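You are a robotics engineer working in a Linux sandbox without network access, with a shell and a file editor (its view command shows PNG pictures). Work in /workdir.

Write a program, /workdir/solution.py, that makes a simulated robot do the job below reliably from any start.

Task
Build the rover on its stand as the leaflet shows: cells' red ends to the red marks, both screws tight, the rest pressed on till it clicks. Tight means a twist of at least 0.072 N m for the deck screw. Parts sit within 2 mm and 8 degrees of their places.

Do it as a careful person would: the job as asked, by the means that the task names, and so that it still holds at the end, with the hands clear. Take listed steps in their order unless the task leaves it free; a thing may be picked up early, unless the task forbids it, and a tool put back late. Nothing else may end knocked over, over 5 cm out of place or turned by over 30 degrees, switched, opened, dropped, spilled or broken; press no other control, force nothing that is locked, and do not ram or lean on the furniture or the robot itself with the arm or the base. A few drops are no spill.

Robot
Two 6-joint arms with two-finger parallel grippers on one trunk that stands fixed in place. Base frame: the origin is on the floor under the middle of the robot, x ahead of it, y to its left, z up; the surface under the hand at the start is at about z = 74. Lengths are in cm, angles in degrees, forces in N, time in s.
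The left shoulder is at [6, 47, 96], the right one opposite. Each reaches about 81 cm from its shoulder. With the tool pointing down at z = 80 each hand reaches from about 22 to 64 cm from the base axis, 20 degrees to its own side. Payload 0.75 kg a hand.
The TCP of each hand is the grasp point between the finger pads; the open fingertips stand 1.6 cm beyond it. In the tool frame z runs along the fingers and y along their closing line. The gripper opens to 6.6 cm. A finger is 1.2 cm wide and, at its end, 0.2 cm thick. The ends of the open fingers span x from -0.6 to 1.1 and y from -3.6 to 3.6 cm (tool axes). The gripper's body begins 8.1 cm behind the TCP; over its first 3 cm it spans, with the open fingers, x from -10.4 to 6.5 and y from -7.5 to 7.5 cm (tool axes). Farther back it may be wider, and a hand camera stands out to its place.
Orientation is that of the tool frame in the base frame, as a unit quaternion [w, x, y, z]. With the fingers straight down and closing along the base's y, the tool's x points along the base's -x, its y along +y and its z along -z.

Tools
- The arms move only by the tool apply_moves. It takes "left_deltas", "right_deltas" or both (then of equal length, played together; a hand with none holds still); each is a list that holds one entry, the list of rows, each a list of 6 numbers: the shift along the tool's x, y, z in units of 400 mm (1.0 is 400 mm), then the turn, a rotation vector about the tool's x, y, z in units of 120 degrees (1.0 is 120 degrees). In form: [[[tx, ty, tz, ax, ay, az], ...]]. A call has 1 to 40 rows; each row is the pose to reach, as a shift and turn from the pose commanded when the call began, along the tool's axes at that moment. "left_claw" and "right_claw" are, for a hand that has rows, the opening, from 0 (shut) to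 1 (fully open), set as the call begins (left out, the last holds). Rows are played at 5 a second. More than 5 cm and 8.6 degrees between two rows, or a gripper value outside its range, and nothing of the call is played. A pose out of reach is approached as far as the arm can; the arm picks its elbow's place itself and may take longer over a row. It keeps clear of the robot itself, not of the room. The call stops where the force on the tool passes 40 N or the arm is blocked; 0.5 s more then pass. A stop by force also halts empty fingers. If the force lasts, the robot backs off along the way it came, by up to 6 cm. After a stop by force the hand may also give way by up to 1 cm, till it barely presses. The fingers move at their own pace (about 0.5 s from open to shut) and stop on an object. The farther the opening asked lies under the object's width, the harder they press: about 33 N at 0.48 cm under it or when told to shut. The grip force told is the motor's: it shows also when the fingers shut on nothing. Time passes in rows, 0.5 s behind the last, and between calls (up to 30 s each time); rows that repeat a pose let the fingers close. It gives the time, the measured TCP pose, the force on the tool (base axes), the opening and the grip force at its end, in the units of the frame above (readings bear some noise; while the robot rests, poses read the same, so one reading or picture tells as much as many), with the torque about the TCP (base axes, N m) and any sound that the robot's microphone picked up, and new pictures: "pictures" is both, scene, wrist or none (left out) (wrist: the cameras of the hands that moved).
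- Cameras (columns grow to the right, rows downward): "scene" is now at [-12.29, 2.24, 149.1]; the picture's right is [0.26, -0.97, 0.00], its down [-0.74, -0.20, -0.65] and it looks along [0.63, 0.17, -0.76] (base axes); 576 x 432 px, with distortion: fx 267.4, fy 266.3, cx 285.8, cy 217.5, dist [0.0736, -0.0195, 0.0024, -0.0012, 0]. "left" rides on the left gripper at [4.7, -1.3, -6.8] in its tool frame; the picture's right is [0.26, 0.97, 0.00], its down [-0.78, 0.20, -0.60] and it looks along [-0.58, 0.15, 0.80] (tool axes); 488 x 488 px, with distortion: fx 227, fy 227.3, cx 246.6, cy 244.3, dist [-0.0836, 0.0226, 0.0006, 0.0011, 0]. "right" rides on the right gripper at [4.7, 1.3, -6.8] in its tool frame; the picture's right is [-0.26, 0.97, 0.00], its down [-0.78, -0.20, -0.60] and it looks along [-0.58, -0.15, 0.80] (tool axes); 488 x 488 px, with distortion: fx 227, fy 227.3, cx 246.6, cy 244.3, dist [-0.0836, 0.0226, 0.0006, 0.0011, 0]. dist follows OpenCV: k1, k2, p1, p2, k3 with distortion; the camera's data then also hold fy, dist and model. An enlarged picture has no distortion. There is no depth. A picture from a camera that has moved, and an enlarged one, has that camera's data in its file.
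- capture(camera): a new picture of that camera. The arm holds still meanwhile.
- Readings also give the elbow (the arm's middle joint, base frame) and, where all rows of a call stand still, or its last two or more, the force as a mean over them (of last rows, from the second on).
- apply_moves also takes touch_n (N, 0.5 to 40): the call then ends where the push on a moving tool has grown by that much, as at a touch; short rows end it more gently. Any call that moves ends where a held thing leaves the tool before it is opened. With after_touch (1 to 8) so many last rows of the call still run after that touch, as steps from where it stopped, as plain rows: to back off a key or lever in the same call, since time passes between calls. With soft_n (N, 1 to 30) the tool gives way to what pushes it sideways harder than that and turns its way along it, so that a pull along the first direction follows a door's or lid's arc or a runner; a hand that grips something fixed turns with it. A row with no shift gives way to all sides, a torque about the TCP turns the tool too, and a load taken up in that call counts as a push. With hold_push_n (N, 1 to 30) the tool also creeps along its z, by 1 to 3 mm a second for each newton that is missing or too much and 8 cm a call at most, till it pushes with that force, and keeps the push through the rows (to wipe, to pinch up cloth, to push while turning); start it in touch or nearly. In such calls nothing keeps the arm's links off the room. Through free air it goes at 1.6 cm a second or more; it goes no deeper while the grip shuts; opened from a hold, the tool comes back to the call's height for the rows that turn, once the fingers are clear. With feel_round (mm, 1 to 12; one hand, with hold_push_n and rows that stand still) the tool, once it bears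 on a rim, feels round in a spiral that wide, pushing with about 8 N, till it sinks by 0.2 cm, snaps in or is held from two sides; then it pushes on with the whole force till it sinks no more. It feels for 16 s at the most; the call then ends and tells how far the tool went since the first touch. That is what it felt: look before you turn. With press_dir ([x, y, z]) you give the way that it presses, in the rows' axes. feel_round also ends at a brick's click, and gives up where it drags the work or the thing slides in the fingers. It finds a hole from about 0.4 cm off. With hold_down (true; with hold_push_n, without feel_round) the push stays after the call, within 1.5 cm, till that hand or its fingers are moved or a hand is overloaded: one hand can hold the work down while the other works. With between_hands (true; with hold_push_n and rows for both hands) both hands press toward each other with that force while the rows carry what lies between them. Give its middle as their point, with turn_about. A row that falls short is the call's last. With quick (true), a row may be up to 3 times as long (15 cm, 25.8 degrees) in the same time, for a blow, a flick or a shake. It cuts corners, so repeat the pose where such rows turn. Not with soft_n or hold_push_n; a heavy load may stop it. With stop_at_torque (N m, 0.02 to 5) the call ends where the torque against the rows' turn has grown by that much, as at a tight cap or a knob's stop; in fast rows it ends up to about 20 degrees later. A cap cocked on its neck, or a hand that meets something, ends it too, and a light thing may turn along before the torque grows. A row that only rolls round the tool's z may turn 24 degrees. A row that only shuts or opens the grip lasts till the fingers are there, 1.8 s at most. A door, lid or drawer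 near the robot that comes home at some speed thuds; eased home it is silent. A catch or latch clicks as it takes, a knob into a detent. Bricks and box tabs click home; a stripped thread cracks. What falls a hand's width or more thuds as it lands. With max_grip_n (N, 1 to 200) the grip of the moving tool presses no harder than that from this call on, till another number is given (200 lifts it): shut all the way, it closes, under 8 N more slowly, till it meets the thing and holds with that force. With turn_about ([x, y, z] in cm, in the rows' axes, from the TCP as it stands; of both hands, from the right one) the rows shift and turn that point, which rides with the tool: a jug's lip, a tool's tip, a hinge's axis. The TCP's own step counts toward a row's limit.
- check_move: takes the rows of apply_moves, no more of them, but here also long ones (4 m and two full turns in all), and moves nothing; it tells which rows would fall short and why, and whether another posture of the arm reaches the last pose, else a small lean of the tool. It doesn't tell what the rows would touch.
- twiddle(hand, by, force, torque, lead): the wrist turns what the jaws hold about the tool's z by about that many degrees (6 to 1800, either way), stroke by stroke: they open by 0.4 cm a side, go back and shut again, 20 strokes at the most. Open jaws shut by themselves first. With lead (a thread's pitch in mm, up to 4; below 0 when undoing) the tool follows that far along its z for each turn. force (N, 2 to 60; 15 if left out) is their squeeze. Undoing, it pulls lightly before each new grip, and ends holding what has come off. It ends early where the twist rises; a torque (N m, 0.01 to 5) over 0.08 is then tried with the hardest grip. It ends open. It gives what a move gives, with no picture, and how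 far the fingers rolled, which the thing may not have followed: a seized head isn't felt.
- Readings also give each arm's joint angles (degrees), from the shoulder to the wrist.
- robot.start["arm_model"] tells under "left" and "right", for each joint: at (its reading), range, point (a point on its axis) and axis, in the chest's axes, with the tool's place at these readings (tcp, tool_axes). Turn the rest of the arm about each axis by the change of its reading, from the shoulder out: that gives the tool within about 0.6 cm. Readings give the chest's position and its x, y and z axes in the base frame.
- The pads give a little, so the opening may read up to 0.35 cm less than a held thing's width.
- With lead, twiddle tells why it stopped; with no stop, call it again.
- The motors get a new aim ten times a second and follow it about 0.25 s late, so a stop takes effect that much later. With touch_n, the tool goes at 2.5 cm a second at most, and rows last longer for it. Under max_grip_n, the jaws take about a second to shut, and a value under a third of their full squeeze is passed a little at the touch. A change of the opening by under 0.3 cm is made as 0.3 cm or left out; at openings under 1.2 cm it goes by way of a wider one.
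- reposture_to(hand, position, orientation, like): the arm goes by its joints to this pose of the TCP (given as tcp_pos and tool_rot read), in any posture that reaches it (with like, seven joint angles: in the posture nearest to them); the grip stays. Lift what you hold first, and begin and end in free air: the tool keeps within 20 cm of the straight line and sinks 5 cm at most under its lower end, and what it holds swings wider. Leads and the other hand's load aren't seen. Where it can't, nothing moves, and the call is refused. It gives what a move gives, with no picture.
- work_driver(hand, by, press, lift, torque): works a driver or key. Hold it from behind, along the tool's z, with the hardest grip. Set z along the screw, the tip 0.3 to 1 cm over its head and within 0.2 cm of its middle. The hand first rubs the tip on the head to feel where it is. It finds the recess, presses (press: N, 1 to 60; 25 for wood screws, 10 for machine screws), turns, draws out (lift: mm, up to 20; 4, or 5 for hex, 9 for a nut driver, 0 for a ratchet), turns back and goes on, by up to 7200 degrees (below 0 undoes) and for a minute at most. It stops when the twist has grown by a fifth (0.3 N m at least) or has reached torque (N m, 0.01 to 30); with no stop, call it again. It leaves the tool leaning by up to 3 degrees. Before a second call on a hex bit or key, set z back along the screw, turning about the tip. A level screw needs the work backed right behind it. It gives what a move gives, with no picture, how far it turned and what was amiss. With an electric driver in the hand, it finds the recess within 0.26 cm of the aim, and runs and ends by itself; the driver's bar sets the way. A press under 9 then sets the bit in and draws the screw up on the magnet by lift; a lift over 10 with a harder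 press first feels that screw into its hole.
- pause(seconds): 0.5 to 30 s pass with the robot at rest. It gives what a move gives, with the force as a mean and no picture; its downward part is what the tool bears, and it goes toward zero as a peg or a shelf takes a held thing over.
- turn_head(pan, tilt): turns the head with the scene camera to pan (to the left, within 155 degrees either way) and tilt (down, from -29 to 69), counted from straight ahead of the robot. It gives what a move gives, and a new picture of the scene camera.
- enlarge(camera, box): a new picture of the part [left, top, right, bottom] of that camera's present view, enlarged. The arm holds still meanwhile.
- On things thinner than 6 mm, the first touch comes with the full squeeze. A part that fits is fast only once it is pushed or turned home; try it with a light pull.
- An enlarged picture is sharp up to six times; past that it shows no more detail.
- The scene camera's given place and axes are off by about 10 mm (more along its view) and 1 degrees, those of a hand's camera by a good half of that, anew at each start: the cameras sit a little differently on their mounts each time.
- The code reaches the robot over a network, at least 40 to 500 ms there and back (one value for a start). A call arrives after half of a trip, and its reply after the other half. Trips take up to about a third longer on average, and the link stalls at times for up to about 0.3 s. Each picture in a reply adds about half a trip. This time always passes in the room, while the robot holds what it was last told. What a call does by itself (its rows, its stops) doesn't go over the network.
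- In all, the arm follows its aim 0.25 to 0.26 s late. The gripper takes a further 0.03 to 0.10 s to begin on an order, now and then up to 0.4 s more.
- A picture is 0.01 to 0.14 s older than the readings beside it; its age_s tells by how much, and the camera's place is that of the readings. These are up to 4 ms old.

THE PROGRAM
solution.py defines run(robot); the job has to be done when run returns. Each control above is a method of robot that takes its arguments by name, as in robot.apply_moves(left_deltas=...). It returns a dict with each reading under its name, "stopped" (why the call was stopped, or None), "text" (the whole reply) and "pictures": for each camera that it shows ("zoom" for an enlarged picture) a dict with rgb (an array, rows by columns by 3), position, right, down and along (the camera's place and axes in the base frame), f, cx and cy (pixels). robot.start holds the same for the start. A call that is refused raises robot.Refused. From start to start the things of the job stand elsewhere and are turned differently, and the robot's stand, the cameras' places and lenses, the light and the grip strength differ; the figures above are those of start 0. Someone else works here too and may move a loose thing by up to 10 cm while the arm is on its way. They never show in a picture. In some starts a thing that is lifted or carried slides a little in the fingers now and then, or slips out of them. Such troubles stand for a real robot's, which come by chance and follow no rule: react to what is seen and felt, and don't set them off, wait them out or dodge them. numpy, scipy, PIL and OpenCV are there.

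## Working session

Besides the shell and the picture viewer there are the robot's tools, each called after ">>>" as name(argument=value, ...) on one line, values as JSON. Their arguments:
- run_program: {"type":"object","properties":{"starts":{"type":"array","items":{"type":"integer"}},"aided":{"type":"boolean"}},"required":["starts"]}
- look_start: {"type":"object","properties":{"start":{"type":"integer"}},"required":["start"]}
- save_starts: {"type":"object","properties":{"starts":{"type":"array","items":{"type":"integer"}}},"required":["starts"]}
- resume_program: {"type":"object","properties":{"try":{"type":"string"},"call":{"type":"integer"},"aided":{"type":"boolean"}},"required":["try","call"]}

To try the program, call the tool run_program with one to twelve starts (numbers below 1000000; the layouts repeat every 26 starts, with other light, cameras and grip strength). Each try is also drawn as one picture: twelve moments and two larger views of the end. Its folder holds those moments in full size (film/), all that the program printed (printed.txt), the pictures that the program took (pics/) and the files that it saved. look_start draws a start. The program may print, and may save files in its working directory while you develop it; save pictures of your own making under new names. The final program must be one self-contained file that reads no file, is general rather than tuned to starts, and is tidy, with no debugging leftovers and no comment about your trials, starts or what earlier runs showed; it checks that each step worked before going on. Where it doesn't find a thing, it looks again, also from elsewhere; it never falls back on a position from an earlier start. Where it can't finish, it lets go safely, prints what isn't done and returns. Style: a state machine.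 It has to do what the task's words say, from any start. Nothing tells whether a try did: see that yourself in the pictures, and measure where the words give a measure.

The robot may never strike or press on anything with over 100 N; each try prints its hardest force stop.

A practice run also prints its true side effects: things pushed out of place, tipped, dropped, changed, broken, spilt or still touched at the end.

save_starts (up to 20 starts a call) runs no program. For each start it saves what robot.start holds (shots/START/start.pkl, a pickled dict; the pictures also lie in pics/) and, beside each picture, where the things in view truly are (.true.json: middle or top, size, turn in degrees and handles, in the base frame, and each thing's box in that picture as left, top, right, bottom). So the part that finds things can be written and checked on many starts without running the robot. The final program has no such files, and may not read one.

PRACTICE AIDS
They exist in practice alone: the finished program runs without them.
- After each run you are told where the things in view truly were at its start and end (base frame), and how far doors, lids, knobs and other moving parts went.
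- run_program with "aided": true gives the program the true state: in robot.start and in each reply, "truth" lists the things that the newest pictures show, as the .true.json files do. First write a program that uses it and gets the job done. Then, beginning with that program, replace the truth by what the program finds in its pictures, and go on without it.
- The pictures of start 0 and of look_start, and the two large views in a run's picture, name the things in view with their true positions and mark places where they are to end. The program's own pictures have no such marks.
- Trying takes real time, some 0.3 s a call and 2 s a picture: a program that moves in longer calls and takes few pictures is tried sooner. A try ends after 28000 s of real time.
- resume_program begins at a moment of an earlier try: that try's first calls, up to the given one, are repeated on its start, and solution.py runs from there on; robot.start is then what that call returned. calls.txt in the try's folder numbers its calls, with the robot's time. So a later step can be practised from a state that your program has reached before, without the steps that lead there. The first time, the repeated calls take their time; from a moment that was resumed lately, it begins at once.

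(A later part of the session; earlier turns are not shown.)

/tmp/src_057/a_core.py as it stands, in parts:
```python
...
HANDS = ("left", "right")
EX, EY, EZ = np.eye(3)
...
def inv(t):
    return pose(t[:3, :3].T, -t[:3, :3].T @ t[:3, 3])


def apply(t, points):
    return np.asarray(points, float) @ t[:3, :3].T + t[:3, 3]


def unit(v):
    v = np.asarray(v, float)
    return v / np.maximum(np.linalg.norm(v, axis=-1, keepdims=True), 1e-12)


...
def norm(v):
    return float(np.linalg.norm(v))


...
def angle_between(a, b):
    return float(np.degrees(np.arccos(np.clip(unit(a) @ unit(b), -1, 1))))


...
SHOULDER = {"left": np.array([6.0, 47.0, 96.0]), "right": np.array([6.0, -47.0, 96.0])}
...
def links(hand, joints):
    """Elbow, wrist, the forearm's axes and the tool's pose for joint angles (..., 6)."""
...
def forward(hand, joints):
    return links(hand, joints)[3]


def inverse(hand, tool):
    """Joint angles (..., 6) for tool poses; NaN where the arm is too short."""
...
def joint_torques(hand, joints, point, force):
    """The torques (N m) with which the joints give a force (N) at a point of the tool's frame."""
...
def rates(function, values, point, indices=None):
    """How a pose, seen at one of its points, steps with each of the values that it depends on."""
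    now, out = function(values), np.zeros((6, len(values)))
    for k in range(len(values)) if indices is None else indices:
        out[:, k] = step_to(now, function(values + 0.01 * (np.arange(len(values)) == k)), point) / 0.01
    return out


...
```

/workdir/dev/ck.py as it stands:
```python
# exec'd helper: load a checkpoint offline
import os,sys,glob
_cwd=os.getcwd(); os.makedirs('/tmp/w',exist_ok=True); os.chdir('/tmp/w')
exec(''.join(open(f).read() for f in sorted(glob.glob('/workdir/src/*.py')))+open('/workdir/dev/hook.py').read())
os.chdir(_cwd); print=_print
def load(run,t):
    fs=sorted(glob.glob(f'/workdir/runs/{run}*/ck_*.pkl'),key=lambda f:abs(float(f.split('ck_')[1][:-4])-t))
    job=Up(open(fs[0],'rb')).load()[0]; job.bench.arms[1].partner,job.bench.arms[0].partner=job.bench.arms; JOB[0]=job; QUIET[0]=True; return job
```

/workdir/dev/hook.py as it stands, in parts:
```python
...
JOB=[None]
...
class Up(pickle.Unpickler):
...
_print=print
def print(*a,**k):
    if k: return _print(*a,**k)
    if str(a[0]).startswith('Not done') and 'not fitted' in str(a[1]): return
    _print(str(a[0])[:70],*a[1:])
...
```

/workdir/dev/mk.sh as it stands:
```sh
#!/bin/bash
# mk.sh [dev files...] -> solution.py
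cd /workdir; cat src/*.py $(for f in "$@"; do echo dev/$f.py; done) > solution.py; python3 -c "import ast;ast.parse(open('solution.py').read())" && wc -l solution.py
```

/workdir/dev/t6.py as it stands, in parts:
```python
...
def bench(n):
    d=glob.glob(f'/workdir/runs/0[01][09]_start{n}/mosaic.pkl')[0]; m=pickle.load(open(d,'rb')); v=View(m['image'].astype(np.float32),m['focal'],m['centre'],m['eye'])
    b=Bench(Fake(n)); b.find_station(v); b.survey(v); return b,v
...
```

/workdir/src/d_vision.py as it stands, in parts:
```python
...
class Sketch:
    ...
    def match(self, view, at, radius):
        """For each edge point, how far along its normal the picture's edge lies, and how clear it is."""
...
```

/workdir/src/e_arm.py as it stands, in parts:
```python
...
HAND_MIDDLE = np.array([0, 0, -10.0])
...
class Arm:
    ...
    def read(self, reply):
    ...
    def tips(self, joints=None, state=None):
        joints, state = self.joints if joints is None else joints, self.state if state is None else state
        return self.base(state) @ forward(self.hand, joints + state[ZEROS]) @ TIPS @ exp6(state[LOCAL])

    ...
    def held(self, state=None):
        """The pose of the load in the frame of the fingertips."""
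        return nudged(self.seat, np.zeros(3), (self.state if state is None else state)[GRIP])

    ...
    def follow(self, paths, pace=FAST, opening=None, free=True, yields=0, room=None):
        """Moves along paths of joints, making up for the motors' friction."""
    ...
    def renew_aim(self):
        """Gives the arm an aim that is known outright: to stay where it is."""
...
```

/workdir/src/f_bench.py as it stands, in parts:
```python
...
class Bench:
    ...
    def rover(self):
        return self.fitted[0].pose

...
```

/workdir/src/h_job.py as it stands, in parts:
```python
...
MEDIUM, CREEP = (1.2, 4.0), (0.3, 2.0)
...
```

```bash
cd /workdir; cat dev/tq.sh; grep -n "stopped\|^drive\|^return_driver\|^take_driver\|draw\|^CK" runs/057_start18/notes.txt | sed -n '/take_driver/,$p' | head -70 | cut -c1-170; sed -n 630,640p runs/057_start18/calls.txt | cut -c1-200
```

```text
#!/bin/bash
# tq.sh RUN a b : hand | aim-joints | joints, force
sed -n "$2,$3p" /workdir/runs/$1*/torque.txt | awk -v n=$2 '{printf "%d h%s |", n++, $1; for(i=2;i<=7;i++) printf " %.1f", $i-$(i+6); printf " |"; for(i=8;i<=13;i++) printf " %.1f",$i; printf " | %.0f %.0f %.0f\n",$14,$15,$16}'
370:take_driver t1239 w753 controller
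377:CK call 594
379:drive t1275 w772 controller
404:  draw 0.07 [-0.02  0.18  0.66] [  3.   11.6 -11.6]
405:  drawn 2.260819087537686 [0.09 0.02 0.7 ] [  3.    6.  -12.5]
406:CK call 634
408:drive t1358 w840 controller
411:   > 637 apply_moves stopped in row 21 (right hand): the force on the tool passed its limit at 40 N (the readings are from after the stop); the commanded pose is now 
412:  !! Trouble('the right arm was stopped: stopped in row 21 (right hand): the force on the tool passed its limit at 40 N (the readings are from after the stop); the co
414:  draw 0.07 [0.01 0.54 1.19] [ 2.   5.2 -2.9]
415:  drawn 2.2 [0.05 0.09 1.04] [  6.2  14.1 -10.5]
416:CK call 642
418:drive t1372 w849 controller
441:  draw 0.07 [0.04 0.19 0.95] [ 3.8 10.9 -9.8]
442:  drawn 2.29188467961703 [ 0.14 -0.02  1.43] [ 1.5  2.6 -9.9]
443:CK call 685
445:return_driver t1476 w927 controller
448:   > 688 apply_moves stopped in row 6 (right hand): the force on the tool passed its limit at 40 N (the readings are from after the stop); the commanded pose is now t
449:  !! Trouble('the right arm was stopped: stopped in row 6 (right hand): the force on the tool passed its limit at 40 N (the readings are from after the stop); the com
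451:  draw 0.07 [-0.08  0.29  0.69] [  7.5  14.7 -11.8]
452:  drawn 2.2 [-0.04 -0.02  0.57] [  7.7  14.8 -13.1]
453:CK call 693
455:return_driver t1487 w933 controller
459:   > 696 apply_moves stopped in row 6 (right hand): the force on the tool passed its limit at 40 N (the readings are from after the stop); the commanded pose is now t
460:  !! Trouble('the right arm was stopped: stopped in row 6 (right hand): the force on the tool passed its limit at 40 N (the readings are from after the stop); the com
462:CK call 698
464:return_driver t1491 w936 controller
467:   > 701 apply_moves stopped in row 6 (right hand): the force on the tool passed its limit at 40 N (the readings are from after the stop); the commanded pose is now t
468:  !! Trouble('the right arm was stopped: stopped in row 6 (right hand): the force on the tool passed its limit at 40 N (the readings are from after the stop); the com
470:CK call 704
472:return_driver t1498 w939 controller
475:   > 707 apply_moves stopped in row 6 (right hand): the force on the tool passed its limit at 40 N (the readings are from after the stop); the commanded pose is now t
476:  !! Trouble('the right arm was stopped: stopped in row 6 (right hand): the force on the tool passed its limit at 40 N (the readings are from after the stop); the com
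478:CK call 710
480:return_driver t1504 w943 controller
483:   > 713 apply_moves stopped in row 5 (right hand): the force on the tool passed its limit at 40 N (the readings are from after the stop); the commanded pose is now t
484:  !! Trouble('the right arm was stopped: stopped in row 5 (right hand): the force on the tool passed its limit at 40 N (the readings are from after the stop); the com
486:CK call 716
488:return_driver t1511 w947 controller
491:   > 719 apply_moves stopped in row 7 (right hand): the force on the tool passed its limit at 40 N (the readings are from after the stop); the commanded pose is now t
492:  !! Trouble('the right arm was stopped: stopped in row 7 (right hand): the force on the tool passed its limit at 40 N (the readings are from after the stop); the com
494:CK call 722
496:return_driver t1518 w951 controller
499:   > 725 apply_moves stopped in row 6 (right hand): the force on the tool passed its limit at 40 N (the readings are from after the stop); the commanded pose is now t
500:  !! Trouble('the right arm was stopped: stopped in row 6 (right hand): the force on the tool passed its limit at 40 N (the readings are from after the stop); the com
502:CK call 728
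504:return_driver t1524 w955 controller
507:   > 731 apply_moves stopped in row 6 (right hand): the force on the tool passed its limit at 40 N (the readings are from after the stop); the commanded pose is now t
508:  !! Trouble('the right arm was stopped: stopped in row 6 (right hand): the force on the tool passed its limit at 40 N (the readings are from after the stop); the com
510:CK call 734
512:return_driver t1531 w959 controller
528:CK call 756
547:CK call 785
565:CK call 814
587:CK call 845
639:CK call 931
651:CK call 948
668:CK call 976
680:CK call 993
707:CK call 1036
730:CK call 1080
828:CK call 1251
630 1347.0 s apply_moves
631 1349.4 s apply_moves
632 1350.4 s apply_moves
633 1352.4 s apply_moves
634 1357.6 s apply_moves
635 1357.7 s enlarge
636 1358.0 s enlarge
637 1363.0 s apply_moves
638 1363.8 s reposture_to
639 1364.8 s reposture_to
640 1365.8 s apply_moves
```

```bash
cd /workdir; sed -n 1,80p dev/hook.py | grep -n "torque" ; n=$(awk '$1<=630 && /apply_moves/' runs/057_start18/calls.txt | wc -l); echo $n; dev/tq.sh 057_start18 $((n-3)) $((n+8)); echo; n=$(awk '$1<=683 && /apply_moves/' runs/057_start18/calls.txt | wc -l); dev/tq.sh 057_start18 $((n-3)) $((n+16)); grep -m1 "> 688" runs/057_start18/notes.txt | cut -c1-900; grep -n "^LIMITS\|^RANGE\|def joint_margin" -A3 src/a_core.py src/b_geom.py | cut -c1-200
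```

```text
46:_play=Arm.play; TQ=open('torque.txt','w')
49:    print(HANDS.index(h),*np.r_[inverse(h,self.aim),self.joints,LAST[h+'_wrist_force'],LAST[h+'_torque']].round(3),file=TQ,flush=True); return t
442
439 h1 | -0.2 -4.3 -0.2 0.5 -0.5 -0.7 | 59.8 58.9 38.0 -48.3 20.3 -123.9 | 7 18 -9
440 h1 | -0.1 -4.2 -0.9 0.1 -0.3 -0.5 | 59.7 58.8 38.2 -47.8 20.5 -124.7 | 1 1 -8
441 h0 | 0.3 -0.1 -0.6 0.9 -0.5 -0.5 | 3.6 28.0 98.0 60.1 68.3 -59.0 | -9 1 1
442 h0 | 0.2 -0.1 -0.7 -0.4 0.1 -0.1 | 62.7 27.3 126.3 -107.8 59.2 -86.9 | -3 6 4
443 h0 | 0.1 -0.0 0.1 0.4 -0.1 -0.1 | 18.8 22.7 126.9 75.3 35.7 50.4 | 1 1 3
444 h0 | 0.1 -0.2 -0.3 0.5 -0.2 -0.1 | 18.5 25.0 126.9 78.3 35.3 46.6 | -4 1 3
445 h0 | 0.2 -1.9 -0.0 0.0 0.0 0.4 | 18.8 24.8 126.9 78.8 35.0 46.4 | 6 -2 -6
446 h0 | -0.0 -0.1 -0.6 -0.2 0.2 0.4 | 18.7 26.4 126.7 80.8 34.7 43.9 | -5 2 5
447 h0 | 0.1 2.3 0.9 -1.8 -1.4 -0.2 | 18.7 26.4 126.7 80.9 34.5 44.7 | 2 -3 28
448 h0 | -0.0 1.4 0.5 -1.5 -1.2 -0.0 | 18.8 26.4 126.7 80.7 34.4 44.5 | 2 -1 23
449 h1 | 0.1 -1.0 -0.7 -0.1 -0.3 0.0 | 59.7 58.9 38.5 -47.5 20.4 -125.3 | -1 -4 1
450 h1 | 0.0 -0.9 -1.4 0.2 -0.2 -0.5 | 59.8 58.9 38.5 -47.7 20.6 -124.4 | -6 -16 -0

478 h1 | -0.1 -0.7 -0.3 -0.8 0.3 -0.1 | 45.9 35.9 85.4 -87.5 47.1 -65.0 | -2 -2 -1
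479 h1 | -0.0 -1.9 -0.9 -0.6 0.0 -0.3 | 45.8 35.9 85.1 -88.3 46.9 -64.4 | -5 -5 -4
480 h1 | 0.1 -1.5 -0.1 -0.6 0.3 -0.1 | 45.9 35.9 85.1 -87.9 47.0 -65.0 | 1 0 -3
481 h1 | -0.0 -0.8 -0.0 -0.6 0.1 0.0 | 45.9 36.8 85.3 -89.1 47.0 -63.4 | 2 0 0
482 h1 | -0.0 -0.7 -0.2 -0.5 0.3 -0.1 | 45.9 37.5 85.7 -90.1 47.0 -62.0 | 0 -0 0
483 h1 | 0.0 -0.9 -0.7 -0.5 0.2 -0.2 | 45.9 43.6 85.7 -95.6 48.0 -53.5 | -5 -6 0
484 h1 | 0.0 -0.4 0.0 0.2 0.0 -0.3 | 45.9 43.6 85.8 -95.7 47.6 -53.6 | 2 4 3
485 h1 | 0.0 -1.6 -0.3 -0.2 0.0 0.1 | 45.9 43.6 85.8 -95.7 47.6 -53.8 | -2 -2 -1
486 h1 | 0.0 -1.5 -0.3 -0.2 0.0 -0.0 | 45.9 43.6 85.8 -95.7 47.6 -53.7 | -0 1 -0
487 h1 | 0.0 -3.0 0.4 -0.2 0.0 -0.0 | 48.2 37.7 89.8 -92.5 49.3 -56.5 | 7 8 -6
488 h1 | -0.1 -1.4 -0.0 -0.0 0.2 -0.1 | -6.6 -17.7 96.9 0.2 100.6 -6.7 | 9 0 4
489 h0 | 0.0 -0.1 -0.3 -0.2 -0.5 0.7 | -9.6 14.0 128.1 -1.1 37.8 61.0 | -7 -1 2
490 h0 | -0.1 0.0 -0.1 0.1 0.1 0.1 | -9.4 17.7 130.3 -1.1 31.5 62.9 | 3 0 4
491 h0 | -0.2 -0.0 -0.6 0.0 -0.1 0.1 | -9.5 20.4 130.1 -0.9 29.1 63.7 | -7 -2 4
492 h0 | -0.1 -0.2 -0.4 -0.1 -0.2 0.3 | -9.6 20.5 129.9 -0.8 29.2 63.5 | -4 -1 3
493 h0 | -0.1 -0.2 -0.4 -0.1 -0.2 0.2 | -9.6 20.5 129.9 -0.8 29.2 63.6 | -5 -1 2
494 h0 | 0.0 -2.2 -0.5 -0.1 0.2 0.3 | -9.6 16.4 129.5 -0.9 33.9 63.5 | -0 -0 -8
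495 h0 | 0.1 -0.2 -0.9 0.1 0.6 -0.1 | 37.0 29.3 89.4 0.6 60.2 -144.4 | -10 6 -0
496 h0 | 0.1 0.1 -0.9 -0.1 0.4 0.1 | 37.2 30.5 89.2 -0.0 59.8 -143.8 | -2 3 2
497 h0 | -0.1 -0.1 -1.0 -0.1 0.5 0.2 | 37.2 31.0 89.1 0.3 59.9 -144.1 | -9 6 0
   > 688 apply_moves stopped in row 6 (right hand): the force on the tool passed its limit at 40 N (the readings are from after the stop); the commanded pose is now the measured one
src/a_core.py:150:def joint_margin(joints):
src/a_core.py-151-    """Degrees to the nearest joint limit; negative outside the limits or out of reach."""
src/a_core.py-152-    return np.nan_to_num(np.minimum(joints - JOINT_LOW, JOINT_HIGH - joints), nan=-99.0).min(-1)
src/a_core.py-153-
```

```bash
cd /workdir; dev/tq.sh 057_start18 405 478 | grep h1 | sed -n 1,70p; sed -n '/^def forward/,/^def inverse/p;/^JOINT_LOW/p' src/a_core.py | head -30 | cut -c1-170
```

```text
405 h1 | -0.2 -1.0 -0.1 -0.0 -0.6 -0.1 | 71.0 48.6 56.7 -71.5 21.2 -97.7 | 1 0 0
406 h1 | -0.2 -1.0 -0.9 0.7 -0.4 -0.8 | 71.0 48.7 56.7 -72.0 20.8 -97.3 | -3 -10 2
407 h1 | -0.0 -1.0 -0.9 -0.4 0.2 0.2 | 70.8 48.7 56.7 -70.3 20.7 -98.8 | -4 -9 -1
416 h1 | 0.2 -4.0 0.2 -1.3 -0.2 1.0 | 70.9 49.2 56.8 -72.1 20.7 -96.8 | 5 14 -7
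417 h1 | -0.1 -1.2 -0.7 0.6 0.1 -0.9 | 70.9 49.3 57.8 -74.5 20.6 -94.4 | 0 5 -1
418 h1 | 0.1 -3.2 -1.3 -0.5 0.2 0.2 | 70.9 49.1 57.1 -72.2 20.6 -96.8 | 0 -1 -6
419 h1 | 0.2 -1.0 -1.1 -0.9 0.1 0.5 | 70.9 49.2 56.9 -72.5 20.7 -96.4 | -3 -12 -0
420 h1 | 0.1 -0.9 -0.2 -1.2 0.1 1.0 | 70.8 49.6 57.1 -74.1 20.2 -94.8 | -0 -1 1
421 h1 | 0.1 -0.5 -0.0 0.1 0.1 -0.6 | 70.9 49.9 57.1 -74.4 20.6 -94.2 | -1 -4 4
422 h1 | 0.0 0.5 0.4 -0.1 0.3 0.3 | 71.0 50.0 57.2 -75.0 20.5 -94.1 | 0 2 8
423 h1 | -0.1 1.2 0.8 0.5 0.2 -0.3 | 71.0 50.2 57.2 -75.8 20.7 -93.2 | -2 -7 14
424 h1 | -0.1 1.1 0.9 0.4 0.0 0.1 | 71.1 50.5 57.2 -76.3 20.8 -92.9 | -0 -3 12
425 h1 | -0.2 1.2 1.0 0.9 -0.1 0.3 | 71.2 50.6 57.2 -77.6 20.8 -92.2 | 0 0 13
426 h1 | -0.2 1.2 1.0 0.8 0.0 0.4 | 71.1 50.6 57.2 -77.6 20.7 -92.2 | -1 1 14
427 h1 | 0.1 -2.4 -1.0 0.3 0.1 -0.5 | 71.1 50.6 57.3 -78.3 20.6 -91.6 | 1 4 -5
428 h1 | -0.1 -4.8 -0.5 -1.0 -0.3 0.9 | 71.2 50.4 56.5 -76.4 20.7 -93.9 | 3 12 -12
429 h1 | 0.0 -5.4 -0.8 -1.2 -0.0 1.0 | 71.1 50.3 55.6 -69.6 21.4 -100.8 | 3 6 -12
433 h1 | -0.0 -2.5 -0.6 -0.1 -0.5 -0.0 | 64.4 49.6 55.5 -35.9 21.9 -98.6 | 3 4 -4
434 h1 | -0.1 -2.3 -0.6 0.0 -0.5 -0.3 | 64.4 49.6 54.3 -35.2 21.4 -98.1 | 2 5 -3
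435 h1 | -0.0 -5.2 -0.5 -0.3 -0.1 -0.0 | 64.4 49.4 53.5 -31.5 24.1 -103.2 | 6 14 -10
436 h1 | -0.1 -0.8 -1.4 -0.3 -0.3 -0.3 | 59.6 57.9 38.6 -45.6 19.8 -126.9 | -7 -15 1
437 h1 | 0.2 -0.8 -1.5 -0.4 0.1 0.0 | 59.7 58.4 38.4 -47.6 20.0 -124.6 | -4 -14 1
438 h1 | 0.0 -1.1 -0.8 -0.2 -0.3 0.0 | 59.9 58.9 37.5 -47.6 20.6 -124.9 | -4 -13 -0
439 h1 | -0.2 -4.3 -0.2 0.5 -0.5 -0.7 | 59.8 58.9 38.0 -48.3 20.3 -123.9 | 7 18 -9
440 h1 | -0.1 -4.2 -0.9 0.1 -0.3 -0.5 | 59.7 58.8 38.2 -47.8 20.5 -124.7 | 1 1 -8
449 h1 | 0.1 -1.0 -0.7 -0.1 -0.3 0.0 | 59.7 58.9 38.5 -47.5 20.4 -125.3 | -1 -4 1
450 h1 | 0.0 -0.9 -1.4 0.2 -0.2 -0.5 | 59.8 58.9 38.5 -47.7 20.6 -124.4 | -6 -16 -0
451 h1 | -0.1 -1.0 -0.9 -1.2 -0.5 0.8 | 59.7 59.0 37.7 -46.3 20.5 -126.0 | -7 -15 1
452 h1 | 0.2 -4.1 -0.3 -1.2 -0.1 1.0 | 59.7 59.0 38.0 -47.2 20.5 -125.3 | 6 17 -10
453 h1 | 0.1 -1.1 -0.6 -0.1 -0.0 -0.4 | 59.8 59.4 38.8 -50.0 19.6 -122.1 | 3 5 -1
454 h1 | -0.1 -0.2 0.0 -0.2 0.2 -0.3 | 59.9 59.5 38.6 -49.9 20.0 -122.0 | -3 -5 5
455 h1 | -0.2 0.5 0.6 0.2 0.5 -0.7 | 59.9 59.7 38.4 -50.3 20.1 -121.6 | 2 7 7
456 h1 | -0.2 1.4 0.9 0.0 0.9 -0.3 | 59.9 59.8 38.6 -50.3 20.0 -121.7 | 1 7 14
457 h1 | -0.2 1.5 0.9 0.0 0.8 -0.2 | 59.9 59.9 38.8 -50.9 19.9 -121.1 | 1 6 14
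458 h1 | -0.2 1.6 0.9 -0.1 0.9 0.3 | 60.0 59.9 38.9 -51.4 19.6 -121.0 | -2 -0 16
459 h1 | -0.3 1.6 0.9 0.2 0.8 0.1 | 60.0 59.9 38.9 -51.8 19.7 -120.7 | -1 1 15
460 h1 | -0.0 -2.4 -0.8 -0.5 -0.3 0.5 | 60.1 59.8 39.0 -52.2 19.7 -120.6 | -4 -12 -6
461 h1 | -0.0 -4.9 -0.6 -0.5 -0.3 0.3 | 60.0 59.7 38.2 -51.2 19.4 -121.6 | 4 11 -10
462 h1 | 0.1 -4.9 -1.0 0.2 0.1 -0.4 | 59.9 59.4 36.9 -46.4 21.4 -126.7 | 2 3 -10
466 h1 | 0.0 -2.7 -0.6 -0.0 -0.1 -0.3 | 59.0 59.3 41.6 -52.2 22.6 -119.4 | 6 10 -5
467 h1 | -0.1 -5.0 -0.7 0.4 -0.2 -0.7 | 59.1 59.1 41.1 -51.9 22.4 -119.9 | 8 15 -12
468 h1 | 0.0 -5.3 -1.3 -0.4 0.4 -0.0 | 58.9 59.0 40.5 -46.7 24.0 -125.3 | 8 15 -13
469 h1 | -0.0 -5.6 -0.9 -0.1 -0.0 -0.2 | 58.6 56.5 50.9 -50.0 29.9 -115.7 | 6 10 -13
470 h1 | -0.0 -5.5 -1.1 0.0 0.1 -0.5 | 58.6 56.2 51.1 -47.8 30.4 -118.5 | 10 18 -12
471 h1 | -0.0 -5.5 -1.0 0.3 -0.0 -0.7 | 58.6 55.9 51.0 -45.7 31.3 -121.5 | 3 6 -12
472 h1 | 0.0 -5.5 -1.1 0.0 0.2 -0.5 | 59.5 55.4 52.0 -49.9 35.5 -114.1 | 4 8 -13
473 h1 | -0.0 -5.5 -0.6 -0.0 -0.3 -0.3 | 59.0 53.3 55.8 -52.2 37.2 -116.6 | 10 18 -12
474 h1 | -0.0 -4.0 -0.8 -0.4 -0.2 -0.0 | 58.2 49.7 60.0 -53.9 38.6 -114.3 | 5 5 -9
475 h1 | -0.1 -0.8 -0.1 -0.6 0.5 -0.2 | 45.8 34.5 85.2 -87.1 46.5 -66.5 | 2 1 -0
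476 h1 | 0.1 -0.7 -1.0 -0.4 0.4 -0.2 | 45.9 35.8 85.2 -88.5 46.8 -64.4 | -8 -9 -0
477 h1 | 0.0 -0.7 -0.8 -0.1 0.5 -0.5 | 45.9 35.9 85.1 -88.3 46.9 -64.5 | -3 -4 -1
478 h1 | -0.1 -0.7 -0.3 -0.8 0.3 -0.1 | 45.9 35.9 85.4 -87.5 47.1 -65.0 | -2 -2 -1
JOINT_LOW = np.array([-170.0, -100, 16, -165, 9, -170])
def forward(hand, joints):
    return links(hand, joints)[3]


def inverse(hand, tool):
```

```bash
cd /workdir; sed -n '/^def joint_torques/,/^$/p' src/a_core.py src/b_geom.py | cut -c1-170; sed -n '/^def links/,/^def forward/p' src/a_core.py | cut -c1-170; cat > dev/t56.py <<'EOF'
exec(open('/workdir/dev/ck.py').read())
D=np.loadtxt('/workdir/runs/057_start18/torque.txt')
def jac(h,q):
    f=lambda q: forward(h,q); J=rates(f,q,np.zeros(3)); return J*np.array([[.01]]*3+[[np.pi/180]]*3)*180/np.pi
for i in [405,416,418,428,429,433,434,435,436,439,440,462,466,467,468,469,470,471,472,473,474,475,487]:
    r=D[i-1]; h=HANDS[int(r[0])]; q=r[7:13]; J=jac(h,q); tau=J.T@r[13:19]
    G=np.linalg.inv(J.T)[:3]
    print(i,q.round(0),'err',(r[1:7]-q).round(1),'tau',tau.round(2),'F',r[13:16].round(0),'gain',np.linalg.norm(G,axis=0).round(1))
EOF
python3 dev/t56.py; cat dev/e50.py
```

```text
def joint_torques(hand, joints, point, force):
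    """The torques (N m) with which the joints give a force (N) at a point of the tool's frame."""
    elbow, wrist, fore, tool = links(hand, joints)
    waist = np.radians(joints[..., 0] * MIRROR[hand][0])
    across = np.stack([-np.sin(waist), np.cos(waist), 0 * waist], -1)
    at = tool[..., :3, :3] @ point + tool[..., :3, 3]
    axes = (EZ, across, across, fore[..., 2], fore[..., 1], tool[..., :3, 2])
    pivots = (SHOULDER[hand], SHOULDER[hand], elbow, wrist, wrist, wrist)
    return np.stack([(a * np.cross(at - p, force)).sum(-1) for a, p in zip(axes, pivots)], -1) * MIRROR[hand] / 100

def links(hand, joints):
    """Elbow, wrist, the forearm's axes and the tool's pose for joint angles (..., 6)."""
    q = np.asarray(joints, float) * MIRROR[hand]
    upper = axis_turns(2, q[..., 0]) @ axis_turns(1, q[..., 1])
    elbow = SHOULDER[hand] + upper @ UPPER_ARM
    fore = upper @ axis_turns(1, q[..., 2]) @ axis_turns(2, q[..., 3])
    wrist = elbow + fore[..., 2] * FOREARM
    tool = np.zeros(q.shape[:-1] + (4, 4))
    tool[..., :3, :3] = fore @ axis_turns(1, q[..., 4]) @ axis_turns(2, q[..., 5])
    tool[..., :3, 3] = wrist + tool[..., :3, 2] * HAND_LENGTH
    tool[..., 3, 3] = 1
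    return elbow, wrist, fore, tool


def forward(hand, joints):
405 [ 71.  49.  57. -72.  21. -98.] err [-0.2 -1.  -0.1 -0.  -0.6 -0.1] tau [-0.75 -0.15 -0.1   0.01  0.36  0.04] F [1. 0. 0.] gain [ 1.8  4.6  8.5 11.5  2.2 12.4]
416 [ 71.  49.  57. -72.  21. -97.] err [ 0.2 -4.   0.2 -1.3 -0.2  1. ] tau [ 0.81  5.28  1.19  0.3  -0.72  0.09] F [ 5. 14. -7.] gain [ 1.8  4.6  8.5 11.8  2.2 12.7]
418 [ 71.  49.  57. -72.  21. -97.] err [ 0.1 -3.2 -1.3 -0.5  0.2  0.2] tau [-0.26  4.4   2.84  0.46  0.13  0.06] F [ 0. -1. -6.] gain [ 1.8  4.6  8.5 11.8  2.2 12.7]
428 [ 71.  50.  56. -76.  21. -94.] err [-0.1 -4.8 -0.5 -1.  -0.3  0.9] tau [ 1.31  8.39  3.54  0.52 -0.68 -0.02] F [  3.  12. -12.] gain [ 1.8  4.6  8.6 12.1  2.  13. ]
429 [  71.   50.   56.  -70.   21. -101.] err [ 0.  -5.4 -0.8 -1.2 -0.   1. ] tau [ 0.02  8.99  4.66  0.64 -0.12 -0.04] F [  3.   6. -12.] gain [ 1.8  4.7  8.7 11.5  2.3 12.4]
433 [ 64.  50.  56. -36.  22. -99.] err [-0.  -2.5 -0.6 -0.1 -0.5 -0. ] tau [-0.66  2.54  0.91  0.13  0.26  0.09] F [ 3.  4. -4.] gain [1.8 4.7 8.8 7.6 4.  8.4]
434 [ 64.  50.  54. -35.  21. -98.] err [-0.1 -2.3 -0.6  0.  -0.5 -0.3] tau [ 0.45  2.13  0.53  0.14 -0.07  0.04] F [ 2.  5. -3.] gain [1.8 4.8 9.  7.9 4.1 8.6]
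435 [  64.   49.   54.  -31.   24. -103.] err [-0.  -5.2 -0.5 -0.3 -0.1 -0. ] tau [ 1.15  6.95  1.84  0.37 -0.67  0.04] F [  6.  14. -10.] gain [1.8 4.9 9.2 6.5 4.3 7.3]
436 [  60.   58.   39.  -46.   20. -127.] err [-0.1 -0.8 -1.4 -0.3 -0.3 -0.3] tau [-2.01 -0.82  1.31 -0.06  1.56 -0.04] F [ -7. -15.   1.] gain [ 1.7  7.1 13.9 14.7  5.2 15.7]
439 [  60.   59.   38.  -48.   20. -124.] err [-0.2 -4.3 -0.2  0.5 -0.5 -0.7] tau [ 3.05  6.87  2.37  0.49 -0.75  0.01] F [ 7. 18. -9.] gain [ 1.7  7.2 14.2 15.2  5.1 16.2]
440 [  60.   59.   38.  -48.   20. -125.] err [-0.1 -4.2 -0.9  0.1 -0.3 -0.5] tau [-0.44  6.27  3.73  0.35  0.75 -0.04] F [ 1.  1. -8.] gain [ 1.7  7.2 14.2 14.9  5.1 15.9]
462 [  60.   59.   37.  -46.   21. -127.] err [ 0.1 -4.9 -1.   0.2  0.1 -0.4] tau [ 0.32  7.41  4.24  0.49  0.69 -0.01] F [  2.   3. -10.] gain [ 1.7  7.5 14.8 14.5  5.4 15.6]
466 [  59.   59.   42.  -52.   23. -119.] err [ 0.  -2.7 -0.6 -0.  -0.1 -0.3] tau [ 0.72  3.64  0.92  0.26 -0.44  0.07] F [ 6. 10. -5.] gain [ 1.7  6.5 12.6 12.7  4.3 13.8]
467 [  59.   59.   41.  -52.   22. -120.] err [-0.1 -5.  -0.7  0.4 -0.2 -0.7] tau [ 1.75  8.49  3.4   0.54 -0.46 -0.03] F [  8.  15. -12.] gain [ 1.7  6.6 12.8 12.9  4.3 14.1]
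468 [  59.   59.   40.  -47.   24. -125.] err [ 0.  -5.3 -1.3 -0.4  0.4 -0. ] tau [ 1.96  9.23  3.74  0.63 -0.6  -0.03] F [  8.  15. -13.] gain [ 1.7  6.7 13.1 11.4  4.8 12.5]
469 [  59.   56.   51.  -50.   30. -116.] err [-0.  -5.6 -0.9 -0.1 -0.  -0.2] tau [ 1.29  8.13  3.14  0.68 -0.73 -0.03] F [  6.  10. -13.] gain [1.8 5.1 9.7 7.1 3.6 8.3]
470 [  59.   56.   51.  -48.   30. -118.] err [-0.  -5.5 -1.1  0.   0.1 -0.5] tau [ 1.98  7.25  1.24  0.46 -1.59 -0.02] F [ 10.  18. -12.] gain [1.8 5.1 9.7 6.7 3.7 7.9]
471 [  59.   56.   51.  -46.   31. -121.] err [-0.  -5.5 -1.   0.3 -0.  -0.7] tau [ 0.85  8.12  3.85  0.75 -0.06 -0.01] F [  3.   6. -12.] gain [1.8 5.1 9.7 6.3 3.8 7.5]
472 [  59.   55.   52.  -50.   36. -114.] err [ 0.  -5.5 -1.1  0.   0.2 -0.5] tau [ 1.02  8.19  3.48  0.84 -0.63 -0.04] F [  4.   8. -13.] gain [1.8 5.  9.5 5.6 3.5 7. ]
473 [  59.   53.   56.  -52.   37. -117.] err [-0.  -5.5 -0.6 -0.  -0.3 -0.3] tau [ 2.33  6.8   0.81  0.52 -2.11 -0.04] F [ 10.  18. -12.] gain [1.8 4.7 8.7 5.  3.2 6.4]
474 [  58.   50.   60.  -54.   39. -114.] err [-0.  -4.  -0.8 -0.4 -0.2 -0. ] tau [-0.26  5.36  1.89  0.53 -0.67  0.02] F [ 5.  5. -9.] gain [1.8 4.3 8.  4.5 3.  6. ]
475 [ 46.  35.  85. -87.  47. -66.] err [-0.1 -0.8 -0.1 -0.6  0.5 -0.2] tau [ 0.17  0.27 -0.22  0.02 -0.49  0.03] F [ 2.  1. -0.] gain [2.1 3.4 5.5 3.4 1.8 4.8]
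487 [ 48.  38.  90. -92.  49. -56.] err [ 0.  -3.   0.4 -0.2  0.  -0. ] tau [ 2.01  2.59 -0.94 -0.39 -2.05 -0.01] F [ 7.  8. -6.] gain [2.1 3.3 5.2 3.2 1.7 4.5]

def run(robot):
    import glob
    job = Up(open('/workdir/runs/052_start14/ck_804.1.pkl', 'rb')).load()[0]
    b = job.bench; b.arms[1].partner, b.arms[0].partner = b.arms
    job.robot = b.robot = robot
    for a in b.arms: a.robot = a.camera.robot = robot
    JOB[0] = job; QUIET[0] = True
    job.choose(); plan = job.plan; part = plan.part; arm = b.arms[0]
    for a in b.arms: a.read(robot.start)
    arm.renew_aim()
    arm.carry(part, inv(plan.grasp)); b.loose.remove(part)
    seat = job.todo[0]
    end = backed(plan.goal @ inv(arm.held()), b.rover[:3, :3] @ seat.way * (seat.stroke + 1.5))
    via = arm.solve(shift(0, 0, 5 + UP) @ end)
    paths = [sweep('left', arm.joints, via), sweep('left', via, arm.solve(end))]
    _print('room', b.room(arm, paths[0]).min(), arm.joints)
    arm.follow(paths, PACE)
    r = robot.capture(camera='left')
    _print([ (x['name'], x['centre'], x['yaw']) for x in r['truth'] if x['name'] in ('gear motor', 'battery cell')])
UP, PACE = 1, FAST
```

```bash
cd /workdir; cat > dev/t57.py <<'EOF'
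exec(open('/workdir/dev/ck.py').read())
import re
rows=[]
for d in sorted(glob.glob('/workdir/runs/0[45]*')):
    if not os.path.exists(d+'/torque.txt') or not os.path.exists(d+'/calls.txt'): continue
    try: D=np.loadtxt(d+'/torque.txt')
    except Exception: continue
    if D.ndim<2 or len(D)<300: continue
    rows.append(D)
    calls=[int(l.split()[0]) for l in open(d+'/calls.txt') if 'apply_moves' in l]
    state=None;n=0
    for l in open(d+'/notes.txt'):
        m=re.match(r'([a-z_]+) t\d+ w\d+ ?(.*)',l)
        if m: state=m.group(1)+':'+m.group(2)
        m=re.match(r'   > (\d+) apply_moves stopped in row (\d+) \((\w+) hand\): (.{30})',l)
        if m and '057_start18' not in d:
            h=HANDS.index(m.group(3)); print(d[-11:],m.group(1),state,'row',m.group(2),m.group(3),m.group(4)[4:20])
EOF
python3 dev/t57.py | cut -c1-120; sed -n 40,50p dev/hook.py | cut -c1-200
```

```text
/041_start1 1117 pick:red dome right cost 1.6 direct False red dome tilt 46>46 wNone at [ 43. -10.  77.] row 8 right for
/041_start2 670 insert:bumper row 2 right force on the too
/041_start3 563 poke:bumper row 2 right force on the too
/041_start3 643 poke:bumper row 2 right force on the too
/047_start4 734 drive:controller row 15 right force on the too
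/047_start6 120 pick:motor right cost 6.3 direct False green dome tilt 33>33 wNone at [62. -9. 75.] row 2 right force on
048_start11 794 pick:deck right cost 1.6 direct True deck tilt 30>30 w5.79 at [ 53. -16.  76.] row 8 right held thing le
048_start11 963 insert:screw row 7 right held thing left 
/048_start8 479 pick:bumper right cost 3.5 direct False bumper tilt 28>28 wNone at [42.  4. 75.] row 2 right force on th
/048_start8 509 pick:bumper right cost 30.5 direct False bumper tilt 64>10 w1.4 at [43.  3. 76.] row 8 right force on th
052_start16 623 return_driver:controller row 5 right force on the too
057_start20 103 pick:motor left cost 7.4 direct False clip tilt 31>31 wNone at [58. -1. 75.] row 2 left force on the too
def report(job,force,goal=None):
    b,p=job.bench,job.plan; a=job.arm; R=b.rover; goal=p.goal if goal is None else goal; sh=SHAPES['bit' if a.load is b.driver else p.part.kind]; F=np.array(LAST[a.hand+'_wrist_force']); text=a.heard
    loc=lambda t,g:np.r_[R[:3,:3].T@step_to(g,t,sh.centre)[:3],R[:3,:3].T@step_to(g,t,sh.centre)[3:]]; I=lambda v:v.round().astype(int)
    if not a.load: note(f' P {force}',I(100*R[:3,:3].T@(a.tips()-job.poking)[:3,3]),'F',I(F),'g',a.opening,LAST[a.hand+'_gripper_force'],text); return
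    t=a.tips()@a.held(); m=loc(t,goal); note(f' R {force}: m',I(m[:3]*100),f'{norm(m[3:]):.1f}','F',I(F),'g',a.opening,LAST[a.hand+'_gripper_force'],text,f'#{NPIC[0]}')
SEEN=[0,'feel',26]
_play=Arm.play; TQ=open('torque.txt','w')
def play(self,aims,opening=None,**o):
    t=_play(self,aims,opening,**o); h=self.hand
    print(HANDS.index(h),*np.r_[inverse(h,self.aim),self.joints,LAST[h+'_wrist_force'],LAST[h+'_torque']].round(3),file=TQ,flush=True); return t
Arm.play=play
```

```bash
cd /workdir; cat > dev/t58.py <<'EOF'
exec(open('/workdir/dev/ck.py').read())
for d in sorted(glob.glob('/workdir/runs/05[27]*')+glob.glob('/workdir/runs/04[78]*')):
    try: D=np.loadtxt(d+'/torque.txt')
    except Exception: continue
    out=[]
    for h in (0,1):
        E=D[D[:,0]==h]; q=E[:,7:13]; err=(E[:,1:7]-q)[1:,1]; dq=np.diff(q[:,1]); lev=-joint_torques(HANDS[h],q[1:],HAND_MIDDLE,EZ)[:,1]
        s=''
        for a,b in ((.4,.5),(.5,.58),(.58,.64),(.64,.7),(.7,.9)):
            m=(lev>a)&(lev<=b)&(dq<-0.8)&(dq>-6)&(err<-1.5)
            s+=f' {np.median(err[m]):.1f}/{err[m].min():.1f}({m.sum():2d})' if m.any() else '      -      '
        out.append(s)
    print(d[-11:],out[1])
EOF
python3 dev/t58.py
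```

```text
/047_start4  -2.8/-3.0(17) -2.9/-3.3(10) -3.2/-4.1(15)      -            -      
/047_start5  -2.5/-3.0(16) -2.9/-3.6(26) -3.0/-3.5( 4)      -            -      
/047_start6  -2.5/-2.8( 3) -3.0/-3.6(24) -3.1/-3.4( 7)      -            -      
/047_start7  -2.1/-2.1( 1) -2.8/-3.6( 9) -3.1/-3.2( 6)      -            -      
048_start10  -2.6/-2.7( 4) -2.9/-3.6(11) -3.2/-3.7(11)      -            -      
048_start11  -2.6/-2.8( 7) -2.9/-3.3(20) -3.0/-3.7(28) -3.3/-3.3( 1)      -      
/048_start8  -2.6/-2.6( 2) -2.7/-3.1(10) -3.1/-3.1( 2)      -            -      
/048_start9  -2.2/-2.3( 2)      -       -3.2/-3.3( 2)      -            -      
052_start13  -2.6/-2.8( 6) -3.0/-3.3(17) -3.1/-3.9( 9) -3.2/-3.2( 1)      -      
052_start14  -2.5/-2.5( 2) -2.9/-3.5( 8) -2.8/-2.8( 1)      -            -      
052_start15  -2.4/-2.8(17) -2.8/-3.3(18) -3.2/-3.6( 2)      -            -      
052_start16  -2.6/-2.7( 2) -3.1/-3.6( 5) -3.2/-3.7(10)      -            -      
057_start17  -2.3/-2.3( 1) -2.9/-3.2(11) -3.0/-3.2( 9)      -            -      
057_start18  -2.7/-2.7( 1) -3.0/-3.1( 3) -3.3/-5.5(22) -5.6/-5.6( 1)      -      
057_start19  -2.5/-3.0(13) -3.0/-3.4( 6) -3.2/-3.2( 1)      -            -      
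057_start20  -2.6/-2.8( 7) -2.8/-2.8( 2) -3.2/-3.5( 6)      -            -      
```

```bash
cd /workdir; ls runs/057_start18/ck_14* ; sed -n '/^def run(robot)/,$p' dev/hook.py | head -30 | cut -c1-190; cat > dev/e51.py <<'EOF'

def run(robot):
    import glob
    job = Up(open(glob.glob('/workdir/runs/057_start18/ck_147*')[0], 'rb')).load()[0]
    b = job.bench; b.arms[1].partner, b.arms[0].partner = b.arms
    job.robot = b.robot = robot
    for a in b.arms: a.robot = a.camera.robot = robot
    JOB[0] = job; QUIET[0] = True
    arm = b.arms[1]
    for a in b.arms: a.read(robot.start)
    def show(s):
        _print(s, arm.joints.round(1), (inverse('right', arm.aim) - arm.joints).round(1), arm.force, (arm.tips() @ arm.held())[:3, 3].round(1))
    show('start')
    for step in [(0, -2, -1, 0, 0, 0), (0, -4, -1, 0, 0, 0), (0, -8, -1, 0, 0, 0), (0, 0, -8, 0, 0, 0), (0, -6, -1, 0, 0, 0), (0, 0, 6, 0, 0, 0), (0, -6, -1, 0, 0, 0)]:
        try:
            arm.follow([np.linspace(arm.joints, arm.joints + step, 9)], MEDIUM, free=False)
        except Trouble as t:
            _print('stop', str(t)[:60]); arm.renew_aim()
        show(step)
EOF
dev/mk.sh hook e51
```

```text
runs/057_start18/ck_1476.1.pkl
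runs/057_start18/ck_1487.1.pkl
runs/057_start18/ck_1491.1.pkl
runs/057_start18/ck_1497.8.pkl
def run(robot):
    job,resumed=get_job(robot); job.run(job.choose if resumed else None)
_print=print
def print(*a,**k):
    if k: return _print(*a,**k)
    if str(a[0]).startswith('Not done') and 'not fitted' in str(a[1]): return
    _print(str(a[0])[:70],*a[1:])
def snap(job,name,pts,margin=1.5,arm=None):
    a=arm or job.arm; v=a.camera.look(a.eye(),np.array(pts),margin); cv2.imwrite(name+'.jpg',show(v)); pickle.dump(keep(v),open(name+'.pkl','wb')); return v
3108 solution.py
```

>>> resume_program(try="057_start18", call=685)

```text
start 18: the program ran to its end; ended at 1497 s after 11 calls; force stops 2, the hardest at 40 N; side effects: rover tools power is still touched; picture: runs/058_start18/film.png
truly, at the start (base frame, cm): gear motor middle [37.5, 32.4, 75.1], turned -172.0 degrees; gear motor middle [33.9, 5.4, 75.1], turned -152.0 degrees; battery cell middle [30.4, 29.3, 74.9], turned 70.0 degrees; battery cell middle [48.0, 46.4, 74.9], turned 166.0 degrees; rover deck middle [44.4, -2.8, 76.0], turned 89.0 degrees; motor clip middle [28.2, 37.4, 74.6], turned -173.0 degrees; motor clip middle [57.2, -2.0, 74.6], turned -107.0 degrees; front bumper middle [48.3, 54.5, 74.8], turned 10.0 degrees; deck screw middle [42.1, -15.8, 74.4], turned 164.0 degrees; deck screw middle [44.2, 6.0, 74.4], turned -123.0 degrees; rover controller middle [36.4, 52.1, 74.8], turned 162.0 degrees; motor shield middle [58.1, 49.1, 74.9], turned 77.0 degrees; sonar sensor middle [54.4, 28.3, 74.7], turned 174.0 degrees; lamp dome middle [44.6, 10.9, 74.6], turned -74.0 degrees; rover antenna middle [46.7, 37.6, 74.8], turned 124.0 degrees; rover wheel middle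 [46.4, 29.2, 77.0], turned -168.0 degrees
truly, at the end (base frame, cm): gear motor middle [46.4, 23.2, 77.9], turned 179.0 degrees; gear motor middle [46.3, 14.6, 77.9], turned 179.0 degrees; battery cell middle [38.3, 19.0, 77.7], turned -91.0 degrees; battery cell middle [41.4, 19.0, 77.7], turned 89.0 degrees; rover deck middle [42.7, 19.0, 80.8], turned -91.0 degrees; motor clip middle [44.6, 15.4, 78.2], turned 89.0 degrees; motor clip middle [44.7, 22.6, 78.2], turned 89.0 degrees; front bumper middle [35.6, 19.1, 77.6], turned -91.0 degrees; deck screw middle [49.1, 17.8, 80.3], turned -10.0 degrees; deck screw middle [36.2, 20.9, 80.3], turned 17.0 degrees; rover controller middle [36.4, 52.1, 74.8], turned 162.0 degrees; motor shield middle [58.1, 49.1, 74.9], turned 77.0 degrees; sonar sensor middle [54.4, 28.3, 74.7], turned 174.0 degrees; lamp dome middle [44.6, 10.9, 74.6], turned -74.0 degrees; rover antenna middle [46.7, 37.6, 74.8], turned 124.0 degrees; rover wheel middle [46.4, 29.2, 77.0], turned -168.0 degrees
start [  60.    59.1   36.5  -46.4   21.5 -126.7] [ 0.1 -4.6 -0.6  0.2 -0.  -0.4] [ 3.   8.  -9.4] [48.4 17.7 82.9]
(0, -2, -1, 0, 0, 0) [  59.9   58.8   34.5  -47.1   21.9 -126.1] [ 0.  -5.9 -0.1 -0.2 -0.8 -0.1] [ 10.3  24.2 -11.9] [49.  18.3 85. ]
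stop the right arm was stopped: stopped in row 11 (right hand): t
(0, -4, -1, 0, 0, 0) [  60.    58.6   33.   -45.9   22.3 -127.1] [ 0.  -2.6 -0.7 -1.4 -0.6  1. ] [-2.6 -4.7 -4.3] [49.1 18.7 86.4]
stop the right arm was stopped: stopped in row 8 (right hand): th
(0, -8, -1, 0, 0, 0) [  60.    58.5   32.5  -45.9   21.8 -127. ] [ 0.  -2.7 -0.9 -0.4 -0.2  0.1] [ 0.1  0.2 -5.6] [49.1 19.1 87.1]
(0, 0, -8, 0, 0, 0) [  59.9   57.7   25.6  -46.8   21.3 -126. ] [ 0.  -1.9 -2.1  0.6 -0.  -1. ] [-2.  -7.8 -2.1] [50.  21.1 94.6]
stop the right arm was stopped: stopped in row 9 (right hand): th
(0, -6, -1, 0, 0, 0) [  59.9   57.5   24.9  -45.8   20.9 -126.8] [-0.  -2.7 -0.9 -0.7 -0.2  0.3] [-1.3 -6.7 -5.2] [49.9 21.4 95.6]
(0, 0, 6, 0, 0, 0) [  59.9   58.3   31.9  -47.1   20.5 -125.5] [-0.  -3.5 -1.2  1.  -0.1 -1.3] [ 4.6 10.3 -6.7] [49.2 19.8 88.3]
stop the right arm was stopped: stopped in row 9 (right hand): th
(0, -6, -1, 0, 0, 0) [  60.    58.1   31.6  -46.3   20.1 -126.1] [ 0.  -2.6 -0.9 -1.2 -0.2  0.9] [-2.5 -7.  -3.8] [49.  20.1 88.9]
```

```bash
cd /workdir; cat > dev/t59.py <<'EOF'
exec(open('/workdir/dev/ck.py').read())
def proxy(arm,q):
    e,w,_,tool=links(arm.hand,q); S=SHOULDER[arm.hand]; u=unit((w-S)*[1,1,0]); x=lambda p:(p-S)@u/100
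    com=apply(arm.tips(q)@arm.held(),15*EZ) if arm.load else S
    return 9.81*(0.55*x(e)+0.73*(0.4*x(e)+0.6*x(w))+0.85*x(apply(tool,HAND_MIDDLE))+0.3*x(com))
job=load('057_start18',1476); b=job.bench; arm=b.arms[1]
D=np.loadtxt('/workdir/runs/057_start18/torque.txt')
print('rover',b.rover[:3,3], 'tool tilt',angle_between(arm.tips()[:3,2],-EZ))
for i in [428,429,433,435,440,462,466,467,468,469,470,471,472,473,474,475]:
    q=D[i-1,7:13]; t=arm.tips(q)@arm.held(); print(i,q.round(0),apply(inv(b.rover),t[:3,3]).round(1),round(angle_between(t[:3,2],EZ)),round(proxy(arm,q),2))
for d in sorted(glob.glob('/workdir/runs/05[27]*')+glob.glob('/workdir/runs/04[178]*')):
    s=[]
    for f in sorted(glob.glob(d+'/ck_*'),key=lambda f:float(f.split('ck_')[1][:-4])):
        try: j=Up(open(f,'rb')).load()[0]
        except Exception: continue
        a=j.arm
        if a.load is j.bench.driver and a.load and len(s)<4: s.append(f'{a.hand[0]} {proxy(a,a.joints):.1f} q{a.joints[1]:.0f},{a.joints[2]:.0f}')
    dr=[l.split('[')[1].split(']')[0].split()[2] for l in open(d+'/notes.txt') if l.startswith('  drawn')] if os.path.exists(d+'/notes.txt') else []
    if s: print(d[-11:],j.bench.rover[:2,3].round(),s,dr[:3])
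EOF
python3 dev/t59.py | cut -c1-170
```

```text
rover [41.58 18.62 76.8 ] tool tilt 70.11321009893949
428 [ 71.  50.  56. -76.  21. -94.] [-2.  -6.2  4.5] 1 12.14
429 [  71.   50.   56.  -70.   21. -101.] [-1.6 -6.3  4.6] 2 12.14
433 [ 64.  50.  56. -36.  22. -99.] [-1.5 -7.7  3.9] 33 12.05
435 [  64.   49.   54.  -31.   24. -103.] [-1.5 -7.7  4.9] 34 12.07
440 [  60.   59.   38.  -48.   20. -125.] [1.1 6.8 5.5] 0 12.79
462 [  60.   59.   37.  -46.   21. -127.] [1.1 6.7 5.3] 1 12.81
466 [  59.   59.   42.  -52.   23. -119.] [3.8 7.5 2. ] 3 12.71
467 [  59.   59.   41.  -52.   22. -120.] [3.4 7.5 2.6] 3 12.72
468 [  59.   59.   40.  -47.   24. -125.] [4.1 7.3 2.6] 5 12.7
469 [  59.   56.   51.  -50.   30. -116.] [ 9.7  5.6 -2.6] 13 12.27
470 [  59.   56.   51.  -48.   30. -118.] [10.2  5.2 -2.8] 14 12.25
471 [  59.   56.   51.  -46.   31. -121.] [10.6  5.  -2.6] 16 12.23
472 [  59.   55.   52.  -50.   36. -114.] [11.5  4.7 -2.7] 16 12.12
473 [  59.   53.   56.  -52.   37. -117.] [14.6  5.5 -2.4] 19 11.93
474 [  58.   50.   60.  -54.   39. -114.] [16.7  6.  -0.9] 19 11.67
475 [ 46.  35.  85. -87.  47. -66.] [32.  17.1  5.6] 1 10.14
/041_start0 [36. 13.] ['r 6.2 q8,133', 'r 10.9 q39,77', 'r 11.8 q49,57'] ['1.94', '2.08']
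/041_start1 [47. -6.] ['r 8.8 q34,87', 'r 10.7 q51,54', 'r 11.4 q56,44'] ['1.99', '1.91']
/041_start2 [47.  4.] ['r 7.1 q12,126', 'r 10.2 q34,85', 'r 11.7 q50,54'] ['2.04', '0.45']
/047_start4 [48. 16.] ['r 10.1 q45,66', 'r 11.9 q48,58', 'r 12.7 q58,36', 'r 12.7 q55,38'] ['2.1', '1.04']
/047_start5 [ 42. -22.] ['r 7.5 q16,118', 'r 6.0 q7,128', 'r 8.4 q25,100'] ['2.19', '2.19']
/047_start6 [43. 11.] ['r 7.0 q14,122', 'r 10.6 q35,82', 'r 11.8 q49,57'] ['2.13', '2.02']
/047_start7 [41.  9.] ['r 8.2 q26,101', 'r 10.3 q32,86', 'r 11.5 q45,63'] ['2.02', '2.17']
048_start10 [43.  9.] ['r 6.3 q7,132', 'r 10.2 q32,88', 'r 11.2 q40,72'] ['2.12', '2.04']
048_start11 [47.  5.] ['r 6.6 q8,131', 'r 9.8 q27,95', 'r 11.2 q39,73'] ['1.96', '2.1']
052_start13 [48.  5.] ['r 8.7 q31,93', 'r 10.9 q43,67', 'r 11.5 q44,65'] ['2.17', '1.86']
052_start15 [48. -5.] ['r 9.5 q41,74', 'r 10.4 q46,63', 'r 11.0 q45,63'] ['1.94', '2.17']
052_start16 [39. 14.] ['r 8.1 q21,111', 'r 11.4 q43,68', 'r 12.2 q52,53', 'r 11.5 q48,68'] ['2.01', '0.12']
057_start18 [42. 19.] ['r 10.1 q35,86', 'r 12.1 q50,55', 'r 12.1 q49,54', 'r 12.8 q59,37'] ['0.7', '1.04', '1.43']
057_start19 [38. -6.] ['r 4.9 q-4,148', 'r 6.8 q8,129', 'r 8.1 q16,115'] ['2.14', '2.08']
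```

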